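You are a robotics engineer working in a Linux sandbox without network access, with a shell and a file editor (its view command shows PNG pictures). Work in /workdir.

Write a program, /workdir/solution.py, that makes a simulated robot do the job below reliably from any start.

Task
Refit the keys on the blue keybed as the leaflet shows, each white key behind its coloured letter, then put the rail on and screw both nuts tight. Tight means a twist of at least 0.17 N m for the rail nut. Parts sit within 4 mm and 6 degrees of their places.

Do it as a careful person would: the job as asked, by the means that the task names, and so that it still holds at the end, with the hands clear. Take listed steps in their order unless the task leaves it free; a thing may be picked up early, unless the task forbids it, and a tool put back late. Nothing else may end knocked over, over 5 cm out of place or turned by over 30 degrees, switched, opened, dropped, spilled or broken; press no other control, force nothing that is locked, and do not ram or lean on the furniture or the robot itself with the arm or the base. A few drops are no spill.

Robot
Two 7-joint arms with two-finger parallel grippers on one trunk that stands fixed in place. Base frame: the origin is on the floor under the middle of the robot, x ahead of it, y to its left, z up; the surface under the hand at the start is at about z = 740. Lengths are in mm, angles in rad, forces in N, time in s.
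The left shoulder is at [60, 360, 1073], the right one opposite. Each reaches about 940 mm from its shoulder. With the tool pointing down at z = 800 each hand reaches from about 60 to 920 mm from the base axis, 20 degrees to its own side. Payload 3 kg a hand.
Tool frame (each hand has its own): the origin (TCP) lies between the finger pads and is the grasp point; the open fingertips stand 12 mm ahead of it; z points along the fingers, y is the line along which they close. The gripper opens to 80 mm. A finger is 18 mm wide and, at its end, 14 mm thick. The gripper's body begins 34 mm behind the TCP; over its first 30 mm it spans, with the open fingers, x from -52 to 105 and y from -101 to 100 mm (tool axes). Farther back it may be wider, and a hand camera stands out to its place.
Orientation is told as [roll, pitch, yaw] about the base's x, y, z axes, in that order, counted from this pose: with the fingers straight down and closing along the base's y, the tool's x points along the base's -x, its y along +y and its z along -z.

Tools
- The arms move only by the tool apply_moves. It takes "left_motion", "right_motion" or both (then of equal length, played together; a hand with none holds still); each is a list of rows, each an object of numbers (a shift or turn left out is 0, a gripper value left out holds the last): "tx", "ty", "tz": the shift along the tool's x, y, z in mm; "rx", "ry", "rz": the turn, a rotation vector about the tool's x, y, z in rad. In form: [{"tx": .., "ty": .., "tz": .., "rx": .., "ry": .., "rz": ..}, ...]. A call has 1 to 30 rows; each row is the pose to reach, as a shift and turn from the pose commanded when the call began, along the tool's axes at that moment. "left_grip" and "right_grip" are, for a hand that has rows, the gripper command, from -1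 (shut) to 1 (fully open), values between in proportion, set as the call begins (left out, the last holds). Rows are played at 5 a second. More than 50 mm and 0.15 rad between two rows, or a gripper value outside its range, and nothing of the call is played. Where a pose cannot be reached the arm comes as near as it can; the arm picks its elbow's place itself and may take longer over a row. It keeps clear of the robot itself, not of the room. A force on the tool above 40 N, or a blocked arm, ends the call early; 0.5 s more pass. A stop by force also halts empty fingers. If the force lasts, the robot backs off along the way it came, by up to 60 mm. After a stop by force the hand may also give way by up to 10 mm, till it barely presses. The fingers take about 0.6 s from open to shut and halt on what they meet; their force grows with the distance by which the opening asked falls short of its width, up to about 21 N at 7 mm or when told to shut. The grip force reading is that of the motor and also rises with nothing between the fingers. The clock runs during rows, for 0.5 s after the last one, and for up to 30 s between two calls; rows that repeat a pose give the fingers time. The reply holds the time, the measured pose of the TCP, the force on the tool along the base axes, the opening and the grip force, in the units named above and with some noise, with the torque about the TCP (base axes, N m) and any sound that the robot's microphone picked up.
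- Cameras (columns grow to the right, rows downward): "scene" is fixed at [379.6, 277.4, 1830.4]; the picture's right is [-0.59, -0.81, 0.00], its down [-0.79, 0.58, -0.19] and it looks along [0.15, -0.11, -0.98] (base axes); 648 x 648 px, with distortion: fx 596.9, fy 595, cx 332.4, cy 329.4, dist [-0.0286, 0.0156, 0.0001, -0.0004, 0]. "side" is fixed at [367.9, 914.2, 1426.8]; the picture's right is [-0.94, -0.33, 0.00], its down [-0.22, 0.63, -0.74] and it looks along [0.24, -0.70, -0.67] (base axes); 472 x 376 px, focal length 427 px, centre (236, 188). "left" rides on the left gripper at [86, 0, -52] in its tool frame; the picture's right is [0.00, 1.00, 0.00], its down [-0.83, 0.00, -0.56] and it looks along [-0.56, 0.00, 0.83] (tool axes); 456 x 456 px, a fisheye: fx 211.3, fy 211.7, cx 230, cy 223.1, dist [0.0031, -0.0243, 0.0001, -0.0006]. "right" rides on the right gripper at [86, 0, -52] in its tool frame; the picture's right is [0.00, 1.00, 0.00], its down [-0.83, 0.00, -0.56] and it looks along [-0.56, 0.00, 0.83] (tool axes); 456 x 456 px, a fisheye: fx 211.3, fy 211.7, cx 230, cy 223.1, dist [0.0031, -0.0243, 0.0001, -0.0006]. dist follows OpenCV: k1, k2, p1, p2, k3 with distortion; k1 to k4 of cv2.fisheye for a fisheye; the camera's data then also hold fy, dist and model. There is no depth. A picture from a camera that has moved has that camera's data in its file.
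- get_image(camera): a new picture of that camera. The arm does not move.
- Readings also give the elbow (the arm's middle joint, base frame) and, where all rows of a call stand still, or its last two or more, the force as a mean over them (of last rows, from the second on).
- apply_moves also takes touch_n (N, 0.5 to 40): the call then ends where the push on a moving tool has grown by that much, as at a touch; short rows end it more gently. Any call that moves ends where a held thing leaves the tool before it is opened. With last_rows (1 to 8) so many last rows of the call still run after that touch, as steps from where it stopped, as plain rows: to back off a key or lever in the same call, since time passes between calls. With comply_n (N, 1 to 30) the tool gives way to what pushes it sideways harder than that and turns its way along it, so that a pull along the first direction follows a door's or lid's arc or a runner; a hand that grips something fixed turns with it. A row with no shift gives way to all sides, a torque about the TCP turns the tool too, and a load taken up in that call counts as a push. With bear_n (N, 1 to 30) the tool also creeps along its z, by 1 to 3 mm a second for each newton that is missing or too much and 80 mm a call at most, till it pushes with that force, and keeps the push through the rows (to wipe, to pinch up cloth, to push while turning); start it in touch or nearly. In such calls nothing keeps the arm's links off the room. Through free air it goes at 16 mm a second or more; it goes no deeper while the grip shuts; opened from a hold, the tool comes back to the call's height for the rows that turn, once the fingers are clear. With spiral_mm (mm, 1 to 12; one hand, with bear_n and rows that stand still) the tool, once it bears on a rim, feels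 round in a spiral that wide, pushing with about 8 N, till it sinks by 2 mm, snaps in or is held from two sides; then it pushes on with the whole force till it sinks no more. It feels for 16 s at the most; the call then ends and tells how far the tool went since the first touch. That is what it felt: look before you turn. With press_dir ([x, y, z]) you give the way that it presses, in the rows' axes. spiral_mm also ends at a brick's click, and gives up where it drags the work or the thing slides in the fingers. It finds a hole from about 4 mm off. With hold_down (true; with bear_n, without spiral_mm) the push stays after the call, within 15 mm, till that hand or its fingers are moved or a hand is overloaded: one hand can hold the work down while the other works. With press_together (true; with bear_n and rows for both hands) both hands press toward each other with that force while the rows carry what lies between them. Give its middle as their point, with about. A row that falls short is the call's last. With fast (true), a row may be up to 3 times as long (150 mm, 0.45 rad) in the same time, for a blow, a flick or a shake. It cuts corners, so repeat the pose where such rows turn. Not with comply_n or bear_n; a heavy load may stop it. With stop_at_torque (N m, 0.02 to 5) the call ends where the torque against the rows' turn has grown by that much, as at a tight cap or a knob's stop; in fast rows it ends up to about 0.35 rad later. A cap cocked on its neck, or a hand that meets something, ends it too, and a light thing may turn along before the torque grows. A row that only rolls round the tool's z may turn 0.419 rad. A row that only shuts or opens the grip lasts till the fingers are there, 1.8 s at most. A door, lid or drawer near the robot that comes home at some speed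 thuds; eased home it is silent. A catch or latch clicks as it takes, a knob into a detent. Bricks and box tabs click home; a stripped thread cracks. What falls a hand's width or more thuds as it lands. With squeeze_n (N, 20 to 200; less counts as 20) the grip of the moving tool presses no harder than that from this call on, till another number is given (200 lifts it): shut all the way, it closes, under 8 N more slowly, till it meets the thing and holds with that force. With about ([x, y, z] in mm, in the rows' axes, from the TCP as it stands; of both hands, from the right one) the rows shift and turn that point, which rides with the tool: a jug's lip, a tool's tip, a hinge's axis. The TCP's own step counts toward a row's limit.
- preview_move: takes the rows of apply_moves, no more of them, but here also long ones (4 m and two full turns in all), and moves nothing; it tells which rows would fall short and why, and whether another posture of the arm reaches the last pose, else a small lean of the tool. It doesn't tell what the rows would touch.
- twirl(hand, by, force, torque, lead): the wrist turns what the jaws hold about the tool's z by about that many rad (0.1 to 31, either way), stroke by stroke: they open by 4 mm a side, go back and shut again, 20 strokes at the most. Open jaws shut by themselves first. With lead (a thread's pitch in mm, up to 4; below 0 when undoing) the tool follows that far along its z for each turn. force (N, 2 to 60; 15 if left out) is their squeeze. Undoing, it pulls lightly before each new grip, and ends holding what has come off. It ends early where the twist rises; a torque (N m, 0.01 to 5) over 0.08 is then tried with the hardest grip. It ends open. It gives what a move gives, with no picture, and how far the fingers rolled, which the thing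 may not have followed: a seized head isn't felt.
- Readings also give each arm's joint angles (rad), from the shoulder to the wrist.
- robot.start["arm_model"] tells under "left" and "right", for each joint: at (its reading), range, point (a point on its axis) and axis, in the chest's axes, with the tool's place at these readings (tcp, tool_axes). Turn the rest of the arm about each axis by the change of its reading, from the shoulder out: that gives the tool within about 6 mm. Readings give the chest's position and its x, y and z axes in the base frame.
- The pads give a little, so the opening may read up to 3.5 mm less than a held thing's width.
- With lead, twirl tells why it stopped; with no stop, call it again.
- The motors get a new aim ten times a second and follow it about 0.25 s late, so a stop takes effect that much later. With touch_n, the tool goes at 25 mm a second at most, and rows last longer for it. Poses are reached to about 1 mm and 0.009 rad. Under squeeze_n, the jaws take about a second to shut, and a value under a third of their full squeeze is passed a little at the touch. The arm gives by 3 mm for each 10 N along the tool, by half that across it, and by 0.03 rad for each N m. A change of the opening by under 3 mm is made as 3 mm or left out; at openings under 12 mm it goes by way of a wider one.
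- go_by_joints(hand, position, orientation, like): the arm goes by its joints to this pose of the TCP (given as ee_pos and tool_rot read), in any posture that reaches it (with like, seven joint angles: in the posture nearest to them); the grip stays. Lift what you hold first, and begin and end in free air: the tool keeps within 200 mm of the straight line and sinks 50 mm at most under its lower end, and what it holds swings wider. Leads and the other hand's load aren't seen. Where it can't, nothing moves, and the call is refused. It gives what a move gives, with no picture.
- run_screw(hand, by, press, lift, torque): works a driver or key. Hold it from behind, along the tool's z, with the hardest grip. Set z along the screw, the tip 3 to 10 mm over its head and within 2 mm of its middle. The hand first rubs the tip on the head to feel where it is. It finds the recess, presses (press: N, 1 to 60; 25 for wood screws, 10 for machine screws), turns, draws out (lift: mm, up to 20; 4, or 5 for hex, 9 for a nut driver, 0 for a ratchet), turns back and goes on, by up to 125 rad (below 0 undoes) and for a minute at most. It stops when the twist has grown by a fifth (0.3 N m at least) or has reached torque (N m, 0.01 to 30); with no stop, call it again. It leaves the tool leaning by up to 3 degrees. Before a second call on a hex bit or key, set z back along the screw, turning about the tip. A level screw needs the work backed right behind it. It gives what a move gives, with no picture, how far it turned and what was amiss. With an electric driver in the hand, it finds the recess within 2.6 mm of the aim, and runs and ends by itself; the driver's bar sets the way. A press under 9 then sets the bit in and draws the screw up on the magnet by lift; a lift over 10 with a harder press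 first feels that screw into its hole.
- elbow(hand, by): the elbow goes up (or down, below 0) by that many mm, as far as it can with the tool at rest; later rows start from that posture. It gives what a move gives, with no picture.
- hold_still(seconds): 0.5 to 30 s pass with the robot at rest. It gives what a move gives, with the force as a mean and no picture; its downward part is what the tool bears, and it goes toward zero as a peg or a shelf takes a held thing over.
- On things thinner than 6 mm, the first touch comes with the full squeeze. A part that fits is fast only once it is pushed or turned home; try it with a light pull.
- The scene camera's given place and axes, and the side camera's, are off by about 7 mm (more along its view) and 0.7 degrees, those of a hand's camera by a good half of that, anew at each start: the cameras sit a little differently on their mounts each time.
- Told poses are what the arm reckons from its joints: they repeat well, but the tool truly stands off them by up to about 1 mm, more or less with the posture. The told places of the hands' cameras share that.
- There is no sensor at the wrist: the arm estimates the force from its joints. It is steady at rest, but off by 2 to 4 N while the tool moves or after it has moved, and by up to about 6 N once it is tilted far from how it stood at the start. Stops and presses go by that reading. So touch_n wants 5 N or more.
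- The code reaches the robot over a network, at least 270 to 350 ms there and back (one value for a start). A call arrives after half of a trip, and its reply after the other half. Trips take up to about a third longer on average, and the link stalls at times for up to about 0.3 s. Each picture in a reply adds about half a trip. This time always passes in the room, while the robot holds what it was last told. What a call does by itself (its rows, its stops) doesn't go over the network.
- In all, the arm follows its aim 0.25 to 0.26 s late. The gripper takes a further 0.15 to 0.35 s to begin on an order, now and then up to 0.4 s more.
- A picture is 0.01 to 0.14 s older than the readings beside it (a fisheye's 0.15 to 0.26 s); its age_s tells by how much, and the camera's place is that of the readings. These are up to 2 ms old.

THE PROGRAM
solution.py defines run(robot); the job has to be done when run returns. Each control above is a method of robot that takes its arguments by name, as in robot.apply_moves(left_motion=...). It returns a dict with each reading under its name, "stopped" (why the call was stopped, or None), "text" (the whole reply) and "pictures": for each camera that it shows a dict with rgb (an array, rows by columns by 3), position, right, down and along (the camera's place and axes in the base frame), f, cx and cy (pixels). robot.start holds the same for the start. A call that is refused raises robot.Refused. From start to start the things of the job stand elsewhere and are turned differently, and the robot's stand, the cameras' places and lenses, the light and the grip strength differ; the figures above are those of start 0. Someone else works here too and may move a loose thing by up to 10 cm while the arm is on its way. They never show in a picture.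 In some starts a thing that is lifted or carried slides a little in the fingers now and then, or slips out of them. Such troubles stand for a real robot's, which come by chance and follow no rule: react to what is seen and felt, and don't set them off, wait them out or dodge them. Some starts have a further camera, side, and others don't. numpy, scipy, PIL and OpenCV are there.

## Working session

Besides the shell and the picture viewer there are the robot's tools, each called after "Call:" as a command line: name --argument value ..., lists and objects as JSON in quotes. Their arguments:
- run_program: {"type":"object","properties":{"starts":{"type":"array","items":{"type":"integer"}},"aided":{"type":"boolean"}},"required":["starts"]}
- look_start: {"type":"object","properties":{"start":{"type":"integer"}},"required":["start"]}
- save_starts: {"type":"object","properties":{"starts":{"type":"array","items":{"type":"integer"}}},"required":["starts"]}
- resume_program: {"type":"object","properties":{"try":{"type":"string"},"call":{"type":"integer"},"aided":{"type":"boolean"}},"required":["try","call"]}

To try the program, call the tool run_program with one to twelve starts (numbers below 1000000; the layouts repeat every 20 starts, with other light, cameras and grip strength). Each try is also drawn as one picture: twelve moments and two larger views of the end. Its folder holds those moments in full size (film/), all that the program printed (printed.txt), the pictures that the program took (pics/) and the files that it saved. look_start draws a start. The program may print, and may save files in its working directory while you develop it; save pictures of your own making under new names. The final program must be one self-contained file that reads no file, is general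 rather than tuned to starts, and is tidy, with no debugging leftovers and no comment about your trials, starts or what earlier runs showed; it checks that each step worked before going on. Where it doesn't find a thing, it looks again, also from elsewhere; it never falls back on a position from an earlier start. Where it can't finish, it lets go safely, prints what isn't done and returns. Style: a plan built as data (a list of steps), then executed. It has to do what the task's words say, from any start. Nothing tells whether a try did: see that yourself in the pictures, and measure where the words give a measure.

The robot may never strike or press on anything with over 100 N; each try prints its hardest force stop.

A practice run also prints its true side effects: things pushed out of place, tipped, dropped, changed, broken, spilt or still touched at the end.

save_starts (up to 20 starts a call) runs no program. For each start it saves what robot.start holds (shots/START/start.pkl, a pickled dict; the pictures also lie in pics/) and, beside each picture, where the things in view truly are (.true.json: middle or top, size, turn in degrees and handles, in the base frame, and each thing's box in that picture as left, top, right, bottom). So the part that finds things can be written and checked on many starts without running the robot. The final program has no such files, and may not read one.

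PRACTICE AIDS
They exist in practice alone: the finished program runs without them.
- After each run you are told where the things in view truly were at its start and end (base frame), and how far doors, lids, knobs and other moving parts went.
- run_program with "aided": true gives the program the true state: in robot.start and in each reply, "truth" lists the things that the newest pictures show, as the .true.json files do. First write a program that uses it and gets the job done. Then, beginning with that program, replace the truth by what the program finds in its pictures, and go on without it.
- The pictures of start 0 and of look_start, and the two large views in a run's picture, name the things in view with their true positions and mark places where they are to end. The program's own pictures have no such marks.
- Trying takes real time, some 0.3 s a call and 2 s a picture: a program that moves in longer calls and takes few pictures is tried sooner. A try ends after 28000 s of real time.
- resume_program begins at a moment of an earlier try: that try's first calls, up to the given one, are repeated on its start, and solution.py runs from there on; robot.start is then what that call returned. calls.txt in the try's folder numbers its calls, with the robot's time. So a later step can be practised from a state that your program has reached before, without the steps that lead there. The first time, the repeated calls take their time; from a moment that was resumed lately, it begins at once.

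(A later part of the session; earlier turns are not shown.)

Call:
run_program --starts '[19]' --aided true

```text
start 19: the program ran to its end; ended at 83 s after 64 calls; force stops 0; side effects: none; picture: runs/003_start19/film.png
truly, at the start (base frame, mm): blue keybed middle [601.0, 149.0, 781.0], turned -97.0 degrees; red dot key middle [514.0, -130.0, 759.0], turned -91.0 degrees; black key middle [546.0, 520.0, 764.0], turned -90.0 degrees; orange dot key middle [520.0, 473.0, 759.0], turned -90.0 degrees; black key middle [540.0, -84.0, 764.0], turned -91.0 degrees; yellow dot key middle [520.0, 332.0, 759.0], turned -90.0 degrees; green dot key middle [500.0, -286.0, 759.0], turned -113.0 degrees; black key middle [546.0, 379.0, 764.0], turned -90.0 degrees; teal dot key middle [520.0, 567.0, 759.0], turned -90.0 degrees; black key middle [538.0, -225.0, 764.0], turned -91.0 degrees; blue dot key middle [515.0, -36.0, 759.0], turned -91.0 degrees; black key middle [674.0, -101.0, 764.0], turned -1.0 degrees; purple dot key middle [513.0, -177.0, 759.0], turned -91.0 degrees; pink dot key middle [520.0, 426.0, 759.0], turned -90.0 degrees; key rail middle [680.0, 450.0, 763.0], turned -90.0 degrees; rail nut middle [672.0, -217.0, 756.0], turned -91.0 degrees
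truly, at the end (base frame, mm): blue keybed middle [601.0, 149.0, 781.0], turned -97.0 degrees; red dot key middle [514.0, -130.0, 759.0], turned -91.0 degrees; black key middle [546.0, 520.0, 764.0], turned -90.0 degrees; orange dot key middle [520.0, 473.0, 759.0], turned -90.0 degrees; black key middle [540.0, -84.0, 764.0], turned -91.0 degrees; yellow dot key middle [520.0, 332.0, 759.0], turned -90.0 degrees; green dot key middle [500.0, -286.0, 759.0], turned -113.0 degrees; black key middle [546.0, 379.0, 764.0], turned -90.0 degrees; teal dot key middle [520.0, 567.0, 759.0], turned -90.0 degrees; black key middle [538.0, -225.0, 764.0], turned -91.0 degrees; blue dot key middle [515.0, -36.0, 759.0], turned -91.0 degrees; black key middle [674.0, -101.0, 764.0], turned -1.0 degrees; purple dot key middle [513.0, -177.0, 759.0], turned -91.0 degrees; pink dot key middle [520.0, 426.0, 759.0], turned -90.0 degrees; key rail middle [680.0, 450.0, 763.0], turned -90.0 degrees; rail nut middle [672.0, -217.0, 756.0], turned -91.0 degrees
2 -0.002] F [-1.2, 0.2, 0.7] w 79.9 0.1 None [] t 25.4 2.9
left go [471. 149. 800.] err [0.3 0.1 0. ] [-0.002 -0.     0.002] F [-1.4, -0.1, 0.6] w 79.9 0.0 None [] t 27.4 1.0
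left go [541. 149. 900.] err [-0.2  0.5 -0.2] [-0.002 -0.     0.002] F [-1.3, -0.4, -0.5] w 79.9 0.0 None [] t 29.8 1.3
left go [601. 149. 870.] err [-0.2  0.2  0. ] [-0.002  0.001  0.002] F [-2.1, -0.8, 0.7] w 79.9 0.1 None [] t 33.0 1.7
left go [601. 149. 870.] err [0.2 0.2 0.1] [-0.004  0.001  0.003] F [-1.5, -0.4, 1.8] w 79.9 0.1 None [] t 35.5 1.3
left go [601. 209. 850.] err [0.1 0.9 0.4] [-0.004  0.001  0.001] F [-1.6, -0.9, 0.0] w 79.9 0.1 None [] t 37.5 1.2
left go [601. 149. 870.] err [0.2 0.3 0.3] [ 0.002 -0.003  0.   ] F [-2.1, 1.5, 1.0] w 79.9 0.1 None [] t 41.7 2.2
left go [601. 149. 870.] err [ 0.4  0.2 -0.1] [ 0.002 -0.003  0.003] F [-1.1, 0.4, 0.4] w 79.9 0.1 None [] t 44.9 1.7
left go [601. 149. 870.] err [-0.2  0.8 -0.2] [0.002 0.003 0.003] F [-2.2, 0.2, 1.0] w 79.9 0.0 None [] t 47.5 1.2
left go [601.  89. 850.] err [0.  0.3 0.1] [0.002 0.003 0.003] F [-1.9, -0.8, 0.8] w 79.9 0.0 None [] t 49.5 1.1
left go [601. 149. 950.] err [ 0.4  0.  -0.1] [-0.002 -0.003 -0.002] F [-2.0, -0.5, 0.2] w 79.9 0.1 None [] t 53.7 2.8
left go [560. 480. 900.] err [-0.3  0.6  0.1] [ 0.    -0.002  0.004] F [-1.3, -0.9, 1.0] w 79.9 0.0 None [] t 57.2 1.9
left go [560. 480. 820.] err [ 0.   0.3 -0.2] [ 0.    -0.002  0.004] F [-1.7, 0.3, 0.3] w 79.9 0.0 None [] t 59.2 0.9
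left go [560. 380. 820.] err [0.1 0.  0.2] [ 0.002 -0.002  0.004] F [-1.7, 1.2, 1.0] w 79.9 0.0 None [] t 61.4 1.1
left go [560. 560. 820.] err [-0.4  0.1  0.2] [ 0.    -0.002  0.004] F [-0.6, -0.2, 1.1] w 79.9 0.1 None [] t 64.0 1.7
left go [680. 480. 820.] err [-0.4 -0.6  0.2] [0.002 0.    0.002] F [-0.9, -0.9, 1.0] w 79.9 0.0 None [] t 66.3 1.2
left go [680. 380. 820.] err [-0.4  0.6  0. ] [ 0.002 -0.002  0.004] F [-0.9, -0.6, 0.4] w 79.9 0.1 None [] t 68.7 1.3
right go [ 560. -100.  900.] err [-0.2  0.2  0. ] [0. 0. 0.] F [0.8, -0.2, 1.0] w 79.9 0.3 None [] t 73.2 2.2
right go [ 560. -100.  820.] err [ 0.  -0.1  0.4] [0. 0. 0.] F [2.5, 1.4, 1.7] w 79.9 0.0 None [] t 75.2 0.6
right go [ 560. -200.  820.] err [ 0.1 -0.1  0.4] [0. 0. 0.] F [1.8, -1.1, 1.5] w 79.9 0.0 None [] t 77.5 0.9
right go [ 680. -200.  820.] err [ 0.1 -0.5  0.3] [0.    0.002 0.   ] F [-0.4, -0.4, 1.5] w 79.9 0.1 None [] t 79.7 0.9
right go [680. -60. 820.] err [-0.6  0.6 -0.1] [-0.002  0.     0.   ] F [-0.9, 0.3, 1.7] w 79.9 0.2 None [] t 82.1 1.1
```

```bash
cd /workdir; ls runs/003_start19 runs/003_start19/pics | head -50; head -70 runs/003_start19/printed.txt; head runs/003_start19/calls.txt; cat > dev/mont.py <<'EOF'
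import pickle, sys, cv2, numpy as np
def mont(ims, cols, out, sc=1):
    ims=[cv2.resize(i,None,fx=sc,fy=sc,interpolation=cv2.INTER_CUBIC) if sc!=1 else i for i in ims]
    H=max(i.shape[0] for i in ims); W=max(i.shape[1] for i in ims)
    ims=[np.pad(i,((0,H-i.shape[0]),(0,W-i.shape[1]),(0,0))) for i in ims]
    while len(ims)%cols: ims.append(np.zeros_like(ims[0]))
    cv2.imwrite(out,np.vstack([np.hstack(ims[k:k+cols]) for k in range(0,len(ims),cols)]))
if __name__=='__main__':
    L=pickle.load(open(sys.argv[1],'rb'))
    idx=eval(sys.argv[2]); ims=[]
    for i in idx:
        im=np.ascontiguousarray(L[i]['pic']['rgb'][:,:,::-1]); cv2.putText(im,f"{i} {L[i]['tag']}",(5,20),0,.6,(0,255,255),1); ims.append(im)
    mont(ims,int(sys.argv[3]),'v/a.png',float(sys.argv[4]))
EOF
python3 dev/mont.py runs/003_start19/log.pkl "range(12)" 4 1
```

```text
runs/003_start19:
calls.txt
film
film.png
log.pkl
pics
printed.txt
solution.py

runs/003_start19/pics:
000_left.json
000_left.png
000_right.json
000_right.png
000_scene.json
000_scene.png
000_side.json
000_side.png
004_left.json
004_left.png
006_left.json
006_left.png
008_left.json
008_left.png
011_left.json
011_left.png
013_left.json
013_left.png
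015_left.json
015_left.png
018_left.json
018_left.png
020_left.json
020_left.png
022_left.json
022_left.png
025_left.json
025_left.png
027_left.json
027_left.png
030_left.json
030_left.png
032_left.json
032_left.png
035_left.json
035_left.png
037_left.json
037_left.png
040_left.json
040_left.png
{'name': 'blue keybed', 'centre': [601.0, 149.0, 781.0], 'size': [240.0, 215.0, 83.0], 'yaw': -97.0, 'tilt': 0, 'foot_top_z': [740.0, 823.0]}
right go [ 400. -450. 1050.] err [1.  0.4 0. ] [ 0.     0.    -0.002] F [0.2, -0.7, 0.7] w 79.9 0.0 None [] t 3.1 1.8
clock: 3.1
left_ee_pos: [472.8, 222.4, 988.1]
left_tool_rot: [0.0, 0.0, -0.002]
left_force: [-0.6, -0.2, 0.0]
left_torque: [0.04, -0.05, -0.05]
left_width: 79.9
left_finger_force: 0.1
left_joint angles: [0.201, -0.222, 0.122, 2.548, 0.037, 0.813, 0.293]
left_elbow: [68.0, 348.1, 1399.0]
right_ee_pos: [401.0, -449.6, 1050.0]
right_tool_rot: [0.0, 0.0, -0.002]
right_force: [0.2, -0.7, 0.7]
right_torque: [0.05, -0.1, 0.05]
right_width: 79.9
right_finger_force: 0.0
right_joint angles: [-0.007, -0.609, -0.239, 2.693, -0.157, 1.049, -0.124]
right_elbow: [-55.0, -379.0, 1377.9]
right joints allow a turn about the tool's z of: [3.316, -4.363]
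chest position: [0.0, -0.1, 1073.0]
chest axes: [[1.0, 0.0, 0.0], [0.0, 1.0, 0.0], [0.0, 0.0, 1.0]]
left go [661. 149. 950.] err [ 0.   0.1 -0.8] [ 0.001  0.002 -0.002] F [-1.1, 0.8, 1.6] w 79.9 0.0 None [] t 5.3 1.2
taken
left go [661. 149. 880.] err [-0.2  0.6  0. ] [ 0.     0.    -0.002] F [-1.3, 0.6, -0.9] w 79.9 0.0 None [] t 7.3 1.2
left go [601. 149. 850.] err [-0.2  0.4  0. ] [ 0.     0.    -0.002] F [-2.1, 1.1, 0.7] w 79.9 0.0 None [] t 9.3 0.9
left go [561. 149. 830.] err [-0.2  0.4 -0.2] [ 0.     0.    -0.002] F [-1.2, -0.6, 1.4] w 79.9 0.0 None [] t 11.2 1.1
left go [561. 209. 830.] err [-0.4  0.3 -0.1] [0. 0. 0.] F [-1.2, -0.4, 0.4] w 79.9 0.1 None [] t 13.4 1.3
left go [561.  89. 830.] err [ 0.2 -0.5  0.2] [ 0.001 -0.    -0.002] F [-2.2, 0.4, 0.4] w 79.9 0.1 None [] t 15.6 1.4
left go [661. 209. 850.] err [0.  0.5 0.1] [0.    0.002 0.   ] F [-0.9, 0.7, -0.2] w 79.9 0.2 None [] t 17.9 1.2
left go [661.  89. 850.] err [ 0.4  0.5 -0.1] [ 0.     0.    -0.002] F [-1.0, -0.9, 0.7] w 79.9 0.1 None [] t 20.3 1.4
left go [701. 149. 900.] err [ 0.4  0.5 -0.3] [ 0.002  0.002 -0.001] F [-1.4, -0.6, 0.8] w 79.9 0.0 None [] t 22.6 1.3
left go [511. 149. 830.] err [-0.2  0.4 -0.3] [-0.    -0.002 -0.002] F [-1.2, 0.2, 0.7] w 79.9 0.1 None [] t 25.4 2.9
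left go [471. 149. 800.] err [0.3 0.1 0. ] [-0.002 -0.     0.002] F [-1.4, -0.1, 0.6] w 79.9 0.0 None [] t 27.4 1.0
left go [541. 149. 900.] err [-0.2  0.5 -0.2] [-0.002 -0.     0.002] F [-1.3, -0.4, -0.5] w 79.9 0.0 None [] t 29.8 1.3
left go [601. 149. 870.] err [-0.2  0.2  0. ] [-0.002  0.001  0.002] F [-2.1, -0.8, 0.7] w 79.9 0.1 None [] t 33.0 1.7
left go [601. 149. 870.] err [0.2 0.2 0.1] [-0.004  0.001  0.003] F [-1.5, -0.4, 1.8] w 79.9 0.1 None [] t 35.5 1.3
left go [601. 209. 850.] err [0.1 0.9 0.4] [-0.004  0.001  0.001] F [-1.6, -0.9, 0.0] w 79.9 0.1 None [] t 37.5 1.2
left go [601. 149. 870.] err [0.2 0.3 0.3] [ 0.002 -0.003  0.   ] F [-2.1, 1.5, 1.0] w 79.9 0.1 None [] t 41.7 2.2
left go [601. 149. 870.] err [ 0.4  0.2 -0.1] [ 0.002 -0.003  0.003] F [-1.1, 0.4, 0.4] w 79.9 0.1 None [] t 44.9 1.7
left go [601. 149. 870.] err [-0.2  0.8 -0.2] [0.002 0.003 0.003] F [-2.2, 0.2, 1.0] w 79.9 0.0 None [] t 47.5 1.2
left go [601.  89. 850.] err [0.  0.3 0.1] [0.002 0.003 0.003] F [-1.9, -0.8, 0.8] w 79.9 0.0 None [] t 49.5 1.1
left go [601. 149. 950.] err [ 0.4  0.  -0.1] [-0.002 -0.003 -0.002] F [-2.0, -0.5, 0.2] w 79.9 0.1 None [] t 53.7 2.8
left go [560. 480. 900.] err [-0.3  0.6  0.1] [ 0.    -0.002  0.004] F [-1.3, -0.9, 1.0] w 79.9 0.0 None [] t 57.2 1.9
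left go [560. 480. 820.] err [ 0.   0.3 -0.2] [ 0.    -0.002  0.004] F [-1.7, 0.3, 0.3] w 79.9 0.0 None [] t 59.2 0.9
left go [560. 380. 820.] err [0.1 0.  0.2] [ 0.002 -0.002  0.004] F [-1.7, 1.2, 1.0] w 79.9 0.0 None [] t 61.4 1.1
left go [560. 560. 820.] err [-0.4  0.1  0.2] [ 0.    -0.002  0.004] F [-0.6, -0.2, 1.1] w 79.9 0.1 None [] t 64.0 1.7
left go [680. 480. 820.] err [-0.4 -0.6  0.2] [0.002 0.    0.002] F [-0.9, -0.9, 1.0] w 79.9 0.0 None [] t 66.3 1.2
left go [680. 380. 820.] err [-0.4  0.6  0. ] [ 0.002 -0.002  0.004] F [-0.9, -0.6, 0.4] w 79.9 0.1 None [] t 68.7 1.3
right go [ 560. -100.  900.] err [-0.2  0.2  0. ] [0. 0. 0.] F [0.8, -0.2, 1.0] w 79.9 0.3 None [] t 73.2 2.2
right go [ 560. -100.  820.] err [ 0.  -0.1  0.4] [0. 0. 0.] F [2.5, 1.4, 1.7] w 79.9 0.0 None [] t 75.2 0.6
right go [ 560. -200.  820.] err [ 0.1 -0.1  0.4] [0. 0. 0.] F [1.8, -1.1, 1.5] w 79.9 0.0 None [] t 77.5 0.9
right go [ 680. -200.  820.] err [ 0.1 -0.5  0.3] [0.    0.002 0.   ] F [-0.4, -0.4, 1.5] w 79.9 0.1 None [] t 79.7 0.9
right go [680. -60. 820.] err [-0.6  0.6 -0.1] [-0.002  0.     0.   ] F [-0.9, 0.3, 1.7] w 79.9 0.2 None [] t 82.1 1.1
1 3.1 s apply_moves
2 5.3 s apply_moves
3 5.7 s get_image
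4 7.3 s apply_moves
5 7.6 s get_image
6 9.3 s apply_moves
7 9.6 s get_image
8 11.2 s apply_moves
9 11.6 s get_image
10 13.4 s apply_moves
```

View /workdir/v/a.png

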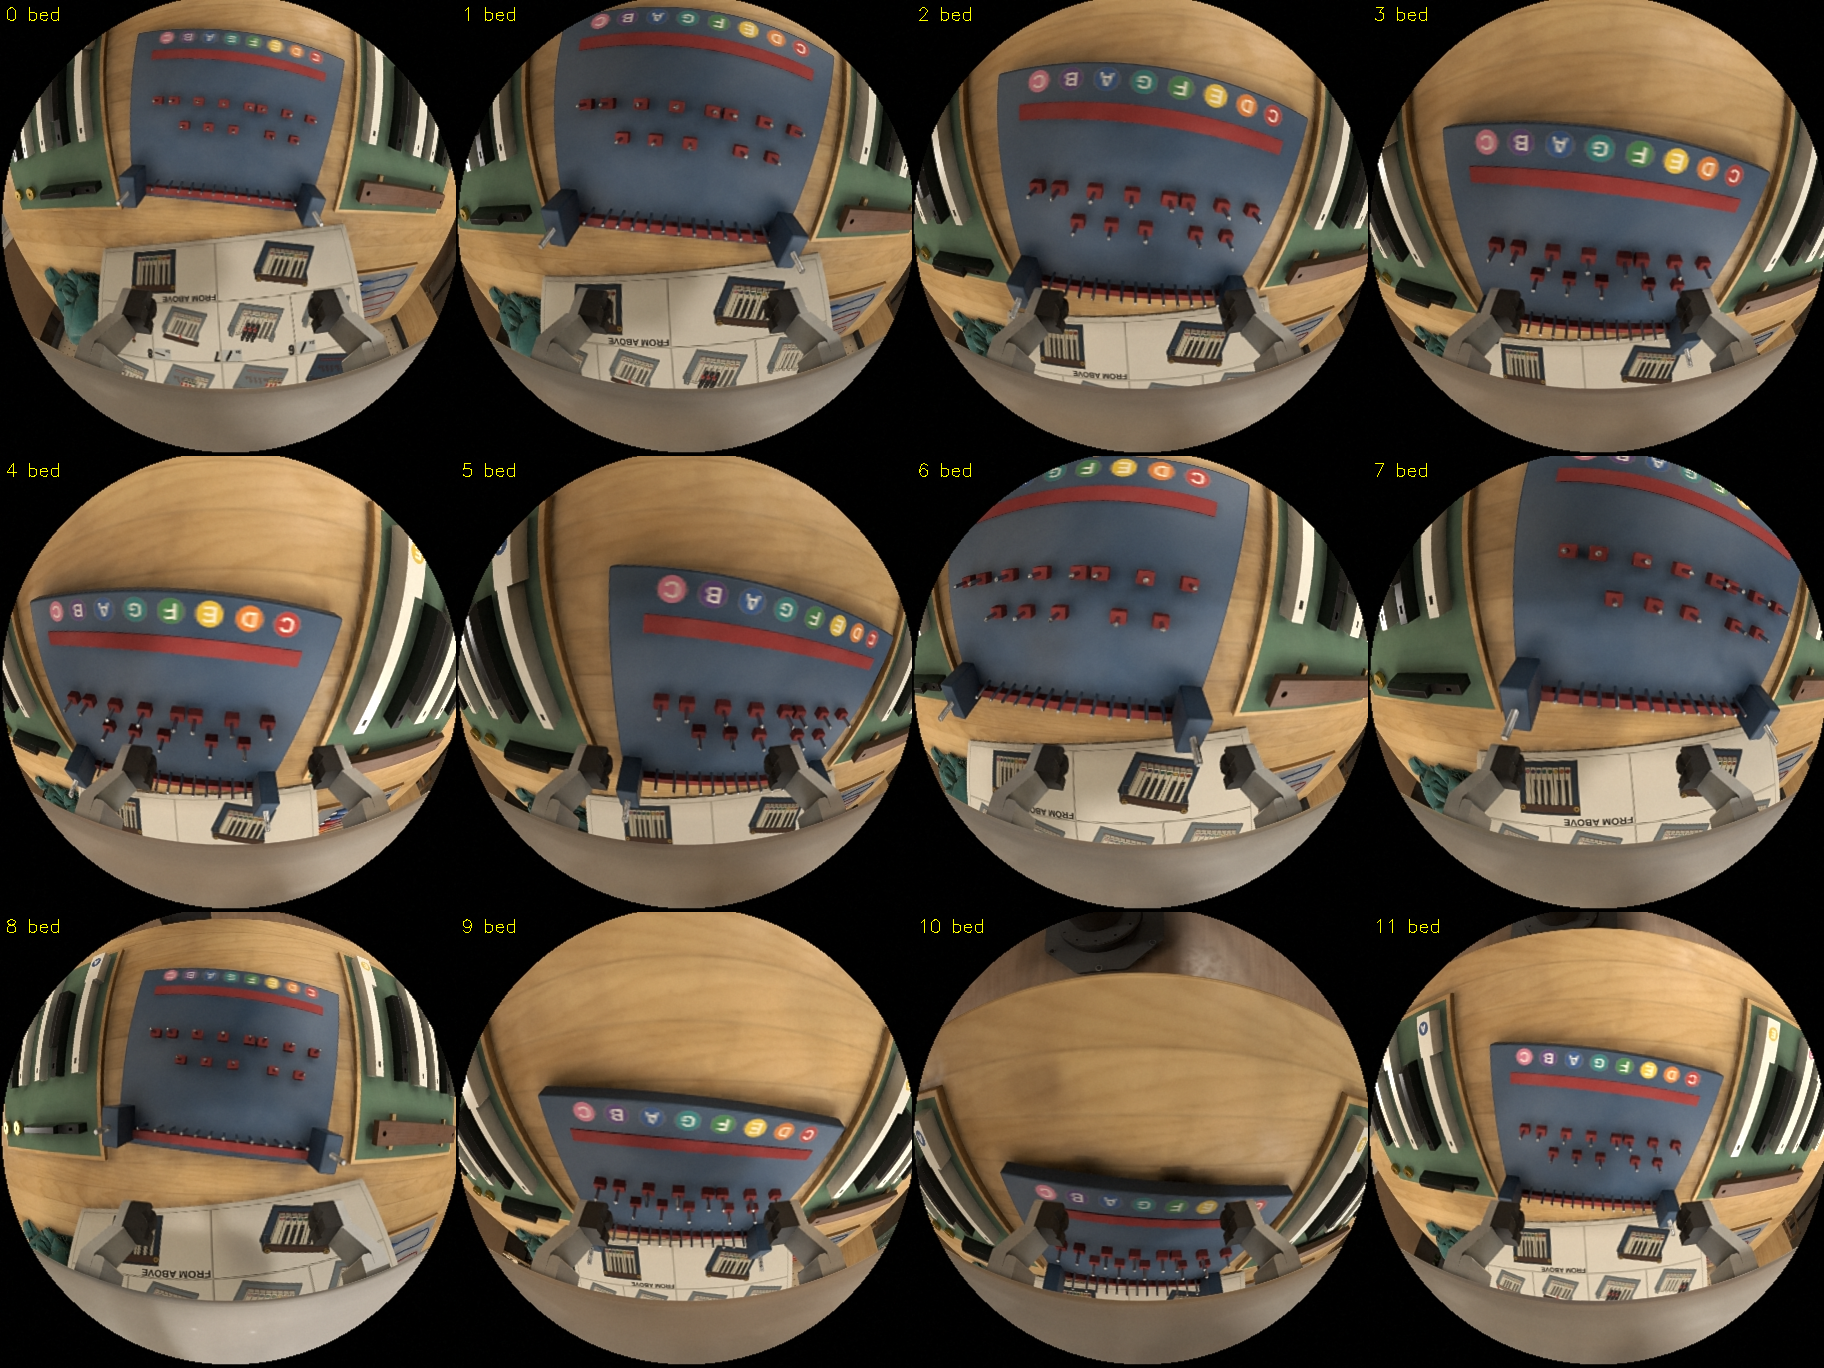

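```bash
cd /workdir; python3 dev/mont.py runs/003_start19/log.pkl "[7,14,18,4]" 2 2; cp v/a.png v/b.png;  python3 dev/mont.py runs/003_start19/log.pkl "[21,22,24,27,28,29]" 3 1.4
```

```text
(no output)
```

View /workdir/v/b.png

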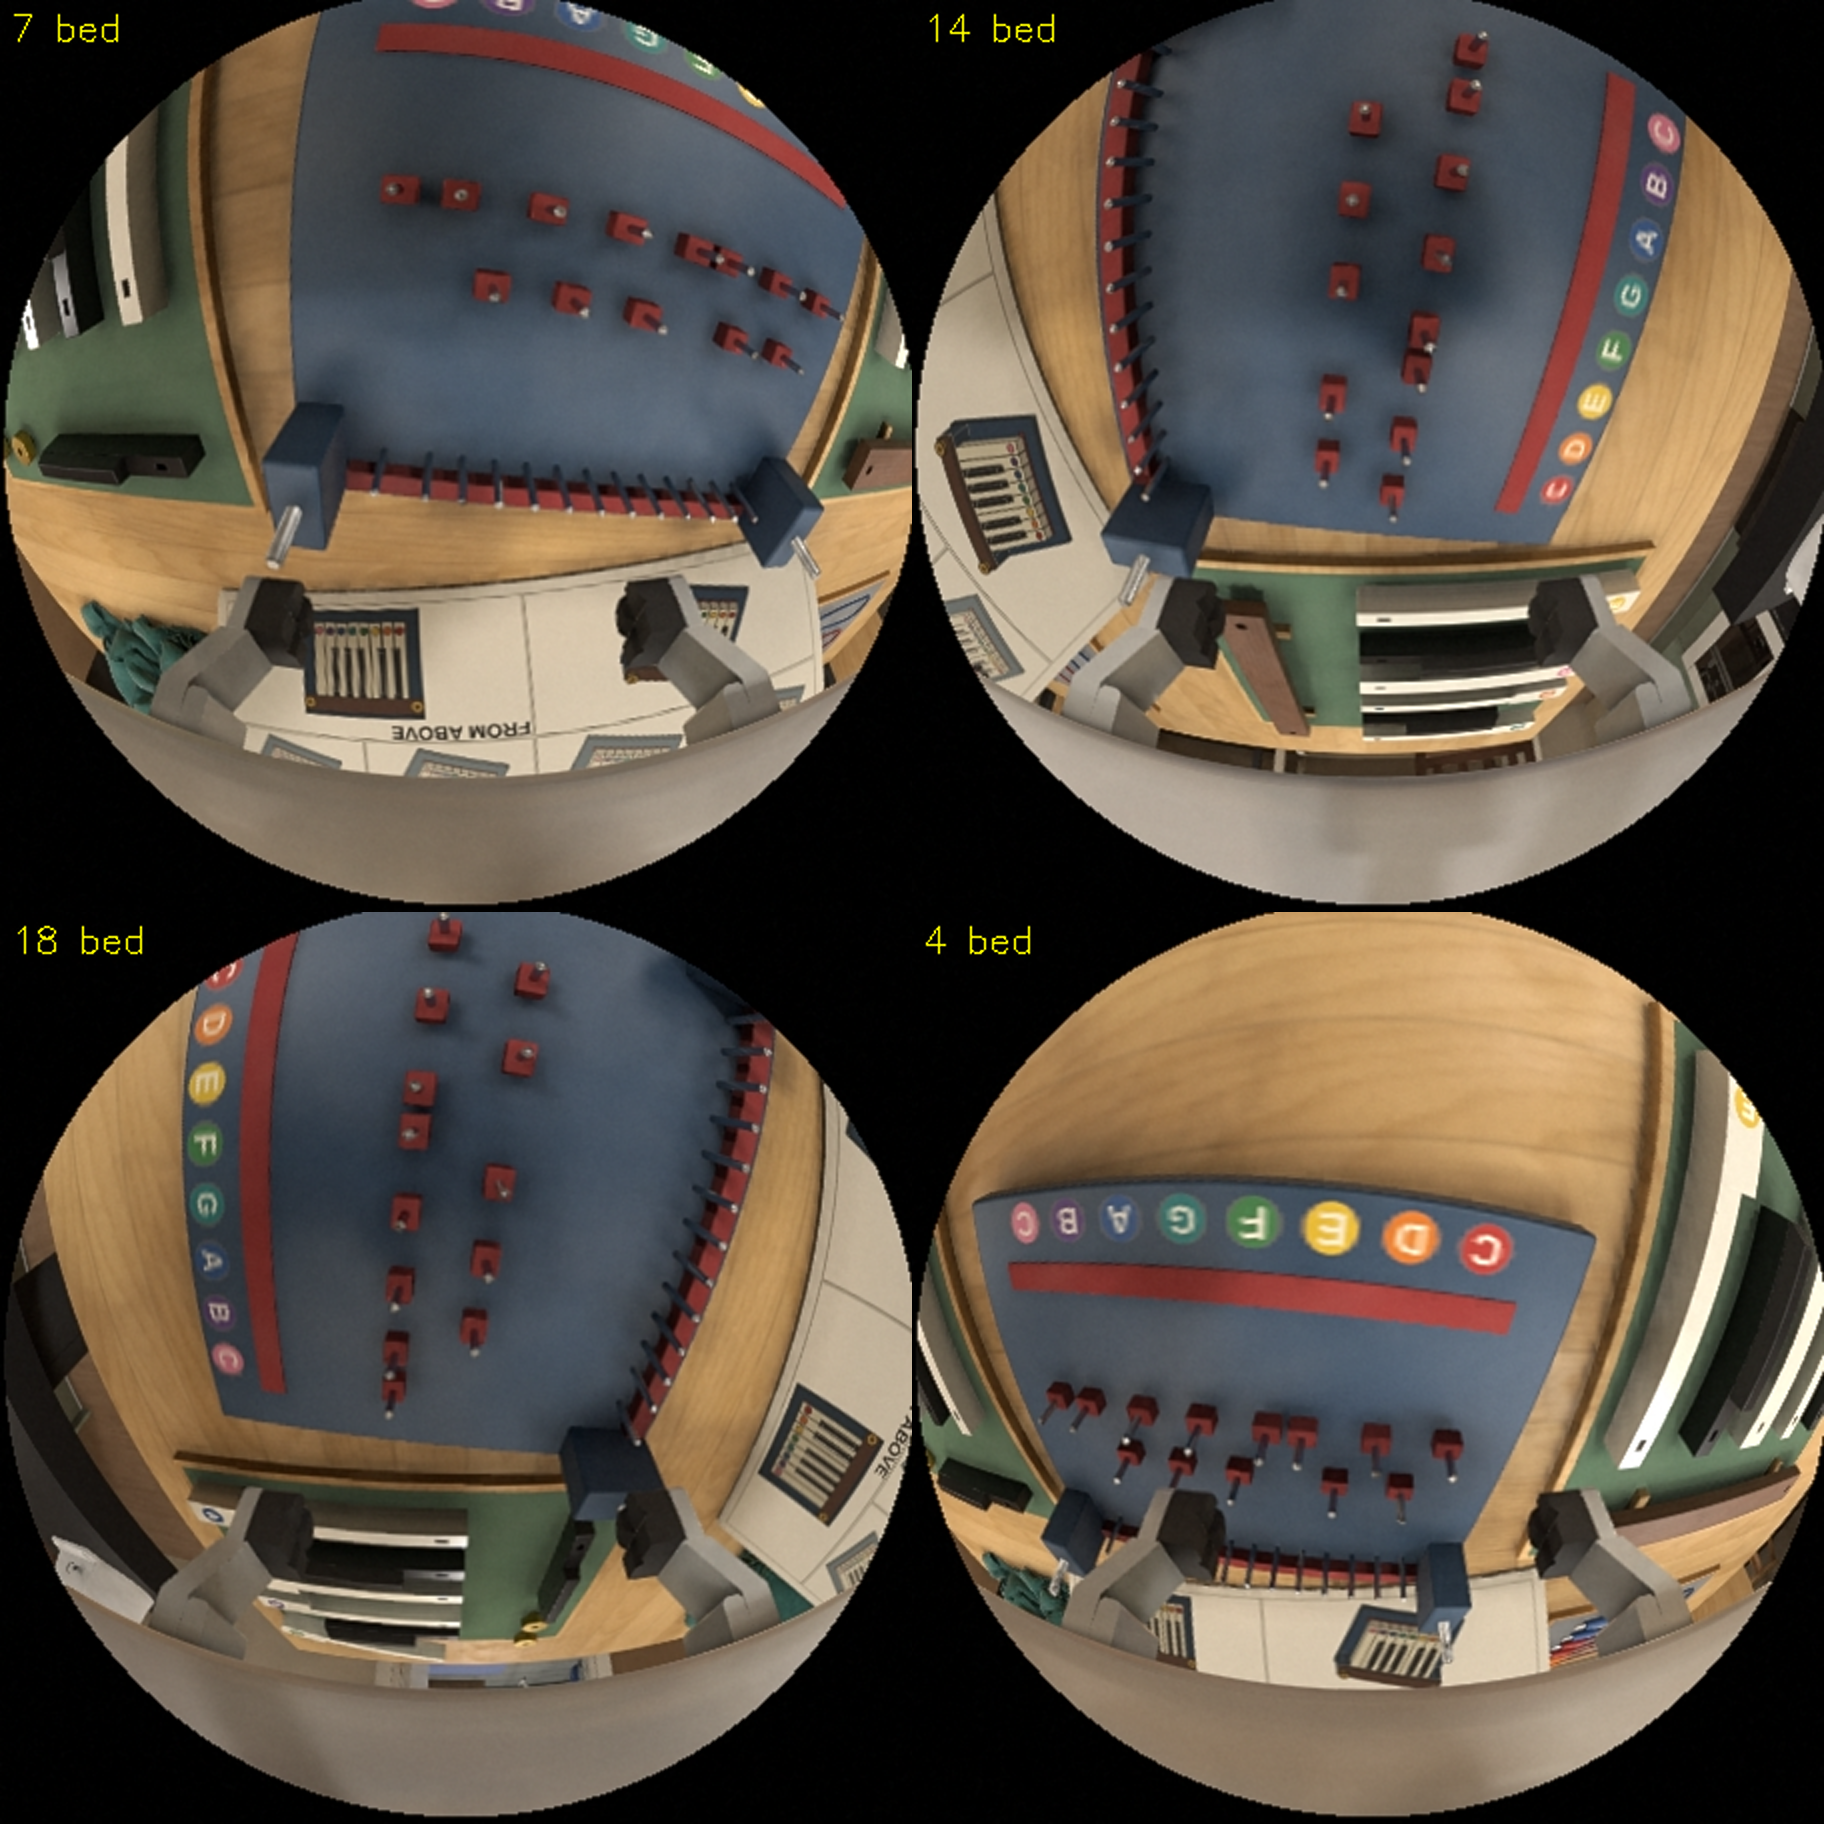

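View /workdir/v/a.png

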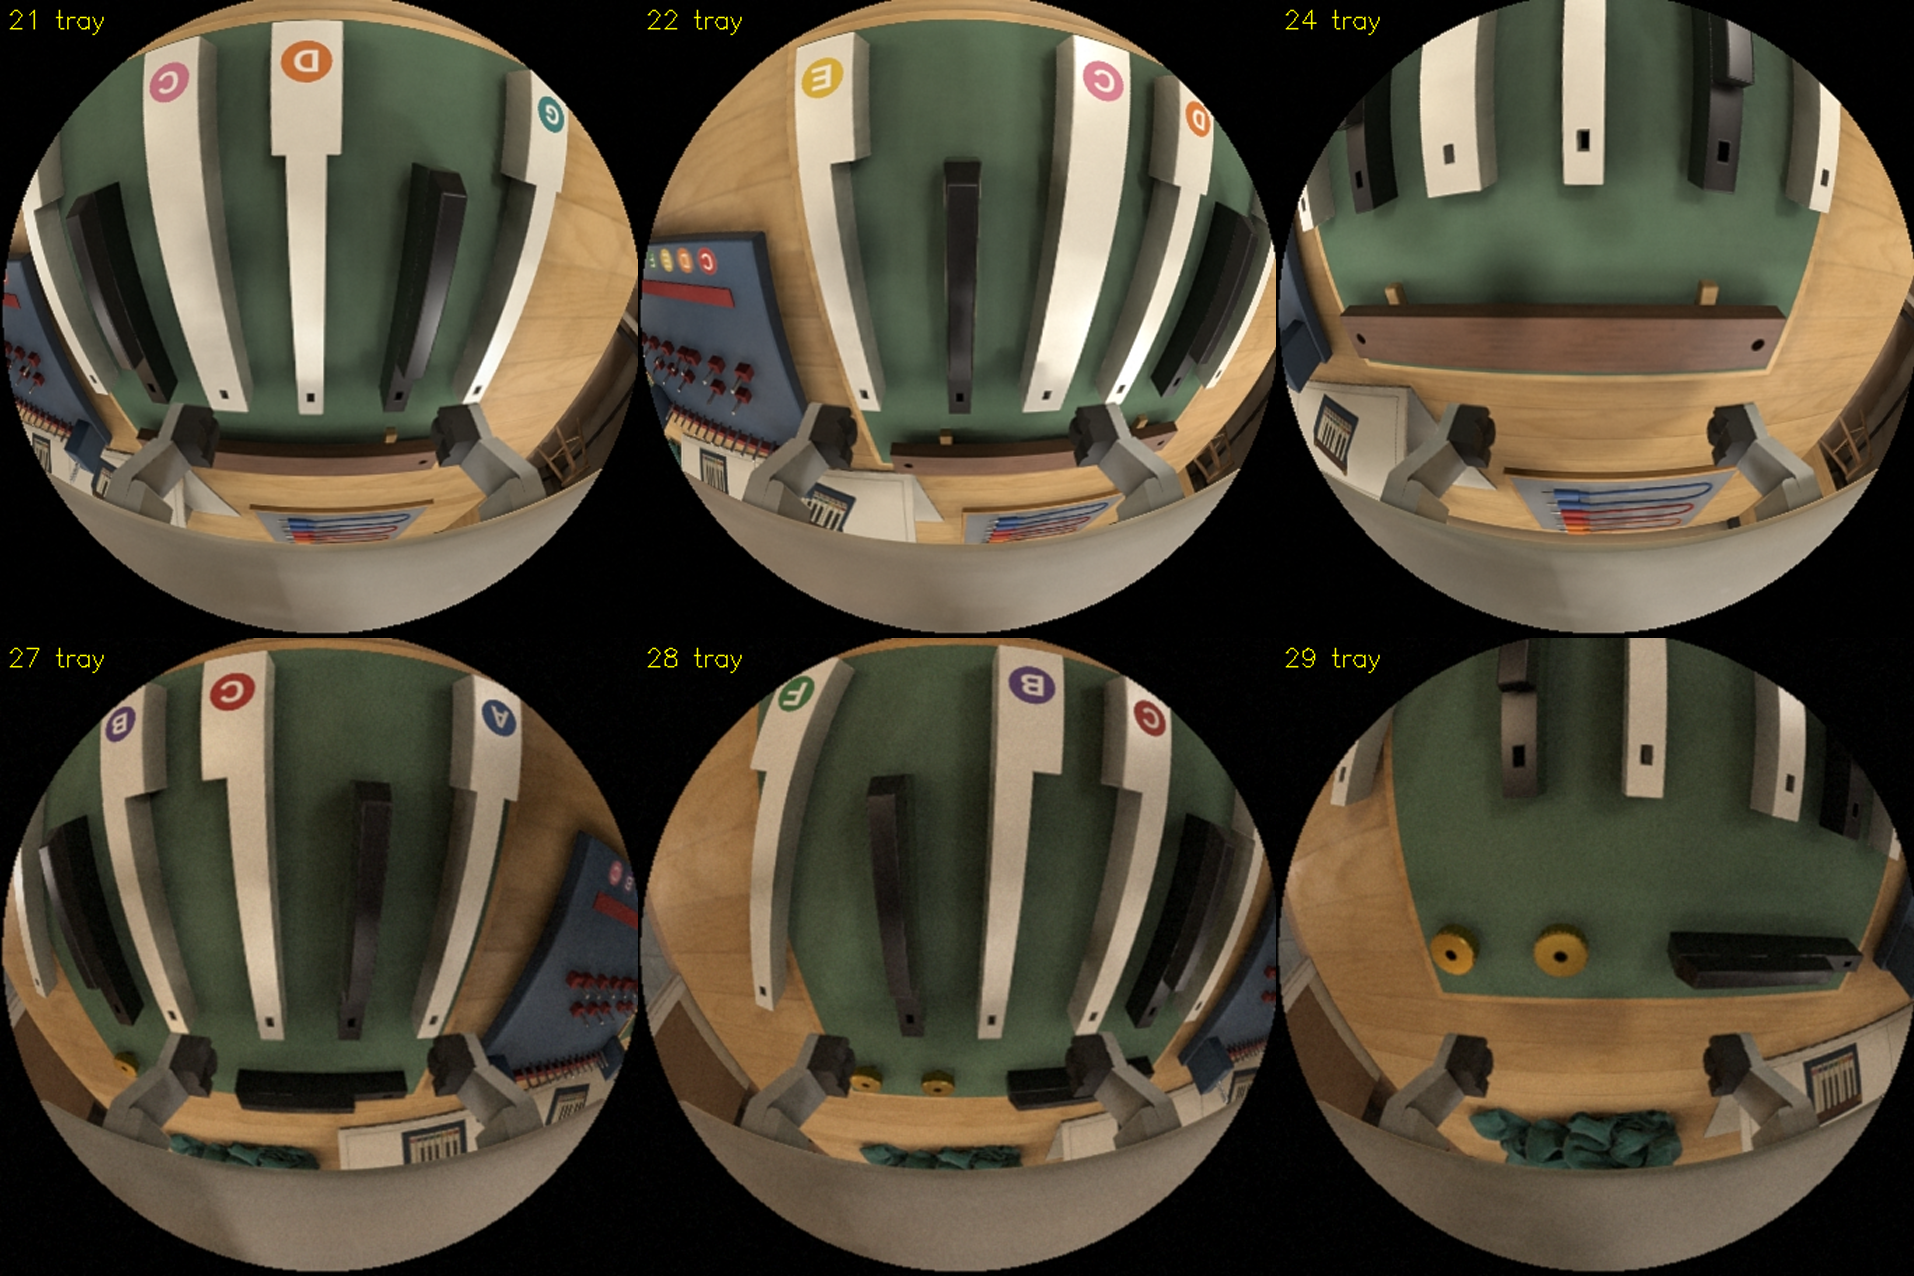

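```bash
cd /workdir; cat > dev/geo.py <<'EOF'
import numpy as np, cv2, pickle
from scipy.spatial.transform import Rotation as Rot
def camR(p): 
    R=np.array([p['right'],p['down'],p['along']],float).T
    u,_,v=np.linalg.svd(R); return u@v
def projc(p,Q,K=None):
    f,fy,cx,cy=p['f'],p.get('fy',p['f']),p['cx'],p['cy']; k=np.array(p.get('dist',[0]*5),float)
    if K is not None:
        f+=K[0]; fy+=K[1]; cx+=K[2]; cy+=K[3]; k=k.copy(); k[0]+=K[4]; k[1]+=K[5]
    x,y,z=Q[...,0],Q[...,1],Q[...,2]
    if p.get('model')=='fisheye':
        r=np.hypot(x,y)+1e-9; t=np.arctan2(r,z); t2=t*t
        s=t*(1+t2*(k[0]+t2*(k[1]+t2*(k[2]+t2*k[3]))))/r
        return np.stack([cx+f*s*x,cy+fy*s*y],-1)
    a,b=x/z,y/z; r2=a*a+b*b; s=1+r2*(k[0]+r2*(k[1]+r2*k[4]))
    return np.stack([cx+f*(a*s+2*k[2]*a*b+k[3]*(r2+2*a*a)),cy+fy*(b*s+k[2]*(r2+2*b*b)+2*k[3]*a*b)],-1)
def proj(p,P,m=None,K=None):
    Q=(np.asarray(P,float)-p['position'])@camR(p)
    if m is not None: Q=(Q-m[:3])@Rot.from_rotvec(m[3:6]).as_matrix()
    return projc(p,Q,K)
def frame(x,y,z,yaw):
    T=np.eye(4); T[:3,:3]=Rot.from_euler('z',yaw).as_matrix(); T[:3,3]=x,y,z; return T
def tf(T,P): return np.asarray(P,float)@T[:3,:3].T+T[:3,3]
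def ortho(p,T,xr,yr,z,s,m=None,K=None):
    xs=np.arange(xr[0],xr[1],s); ys=np.arange(yr[1],yr[0],-s)
    X,Y=np.meshgrid(xs,ys); uv=proj(p,tf(T,np.stack([X,Y,X*0+z],-1)),m,K).astype(np.float32)
    return cv2.remap(np.ascontiguousarray(p['rgb'][:,:,::-1]),uv[...,0],uv[...,1],cv2.INTER_CUBIC)
def grid(im,xr,yr,s,st=20):
    im=im.copy()
    for x in range(int(np.ceil(xr[0]/st))*st,int(xr[1]),st):
        c=int(round((x-xr[0])/s)); ov=im.copy(); cv2.line(ov,(c,0),(c,im.shape[0]),(255,255,255),1); im=cv2.addWeighted(ov,.25,im,.75,0); cv2.putText(im,str(x),(c+2,12),0,.4,(0,255,255),1)
    for y in range(int(np.ceil(yr[0]/st))*st,int(yr[1]),st):
        c=int(round((yr[1]-y)/s)); ov=im.copy(); cv2.line(ov,(0,c),(im.shape[1],c),(255,255,255),1); im=cv2.addWeighted(ov,.25,im,.75,0); cv2.putText(im,str(y),(2,c-2),0,.4,(0,255,255),1)
    return im
EOF
cat > dev/t1.py <<'EOF'
import sys; sys.path.insert(0,'dev')
from geo import *; from mont import mont
L=pickle.load(open('runs/003_start19/log.pkl','rb'))
T=frame(601,149,740,np.radians(-97))
xr=(-130,130);yr=(-120,120);s=.3
mont([grid(ortho(L[i]['pic'],T,xr,yr,10,s),xr,yr,s) for i in (1,8,13,17)],2,'v/a.png')
EOF
python3 dev/t1.py
```

```text
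(no output)
```

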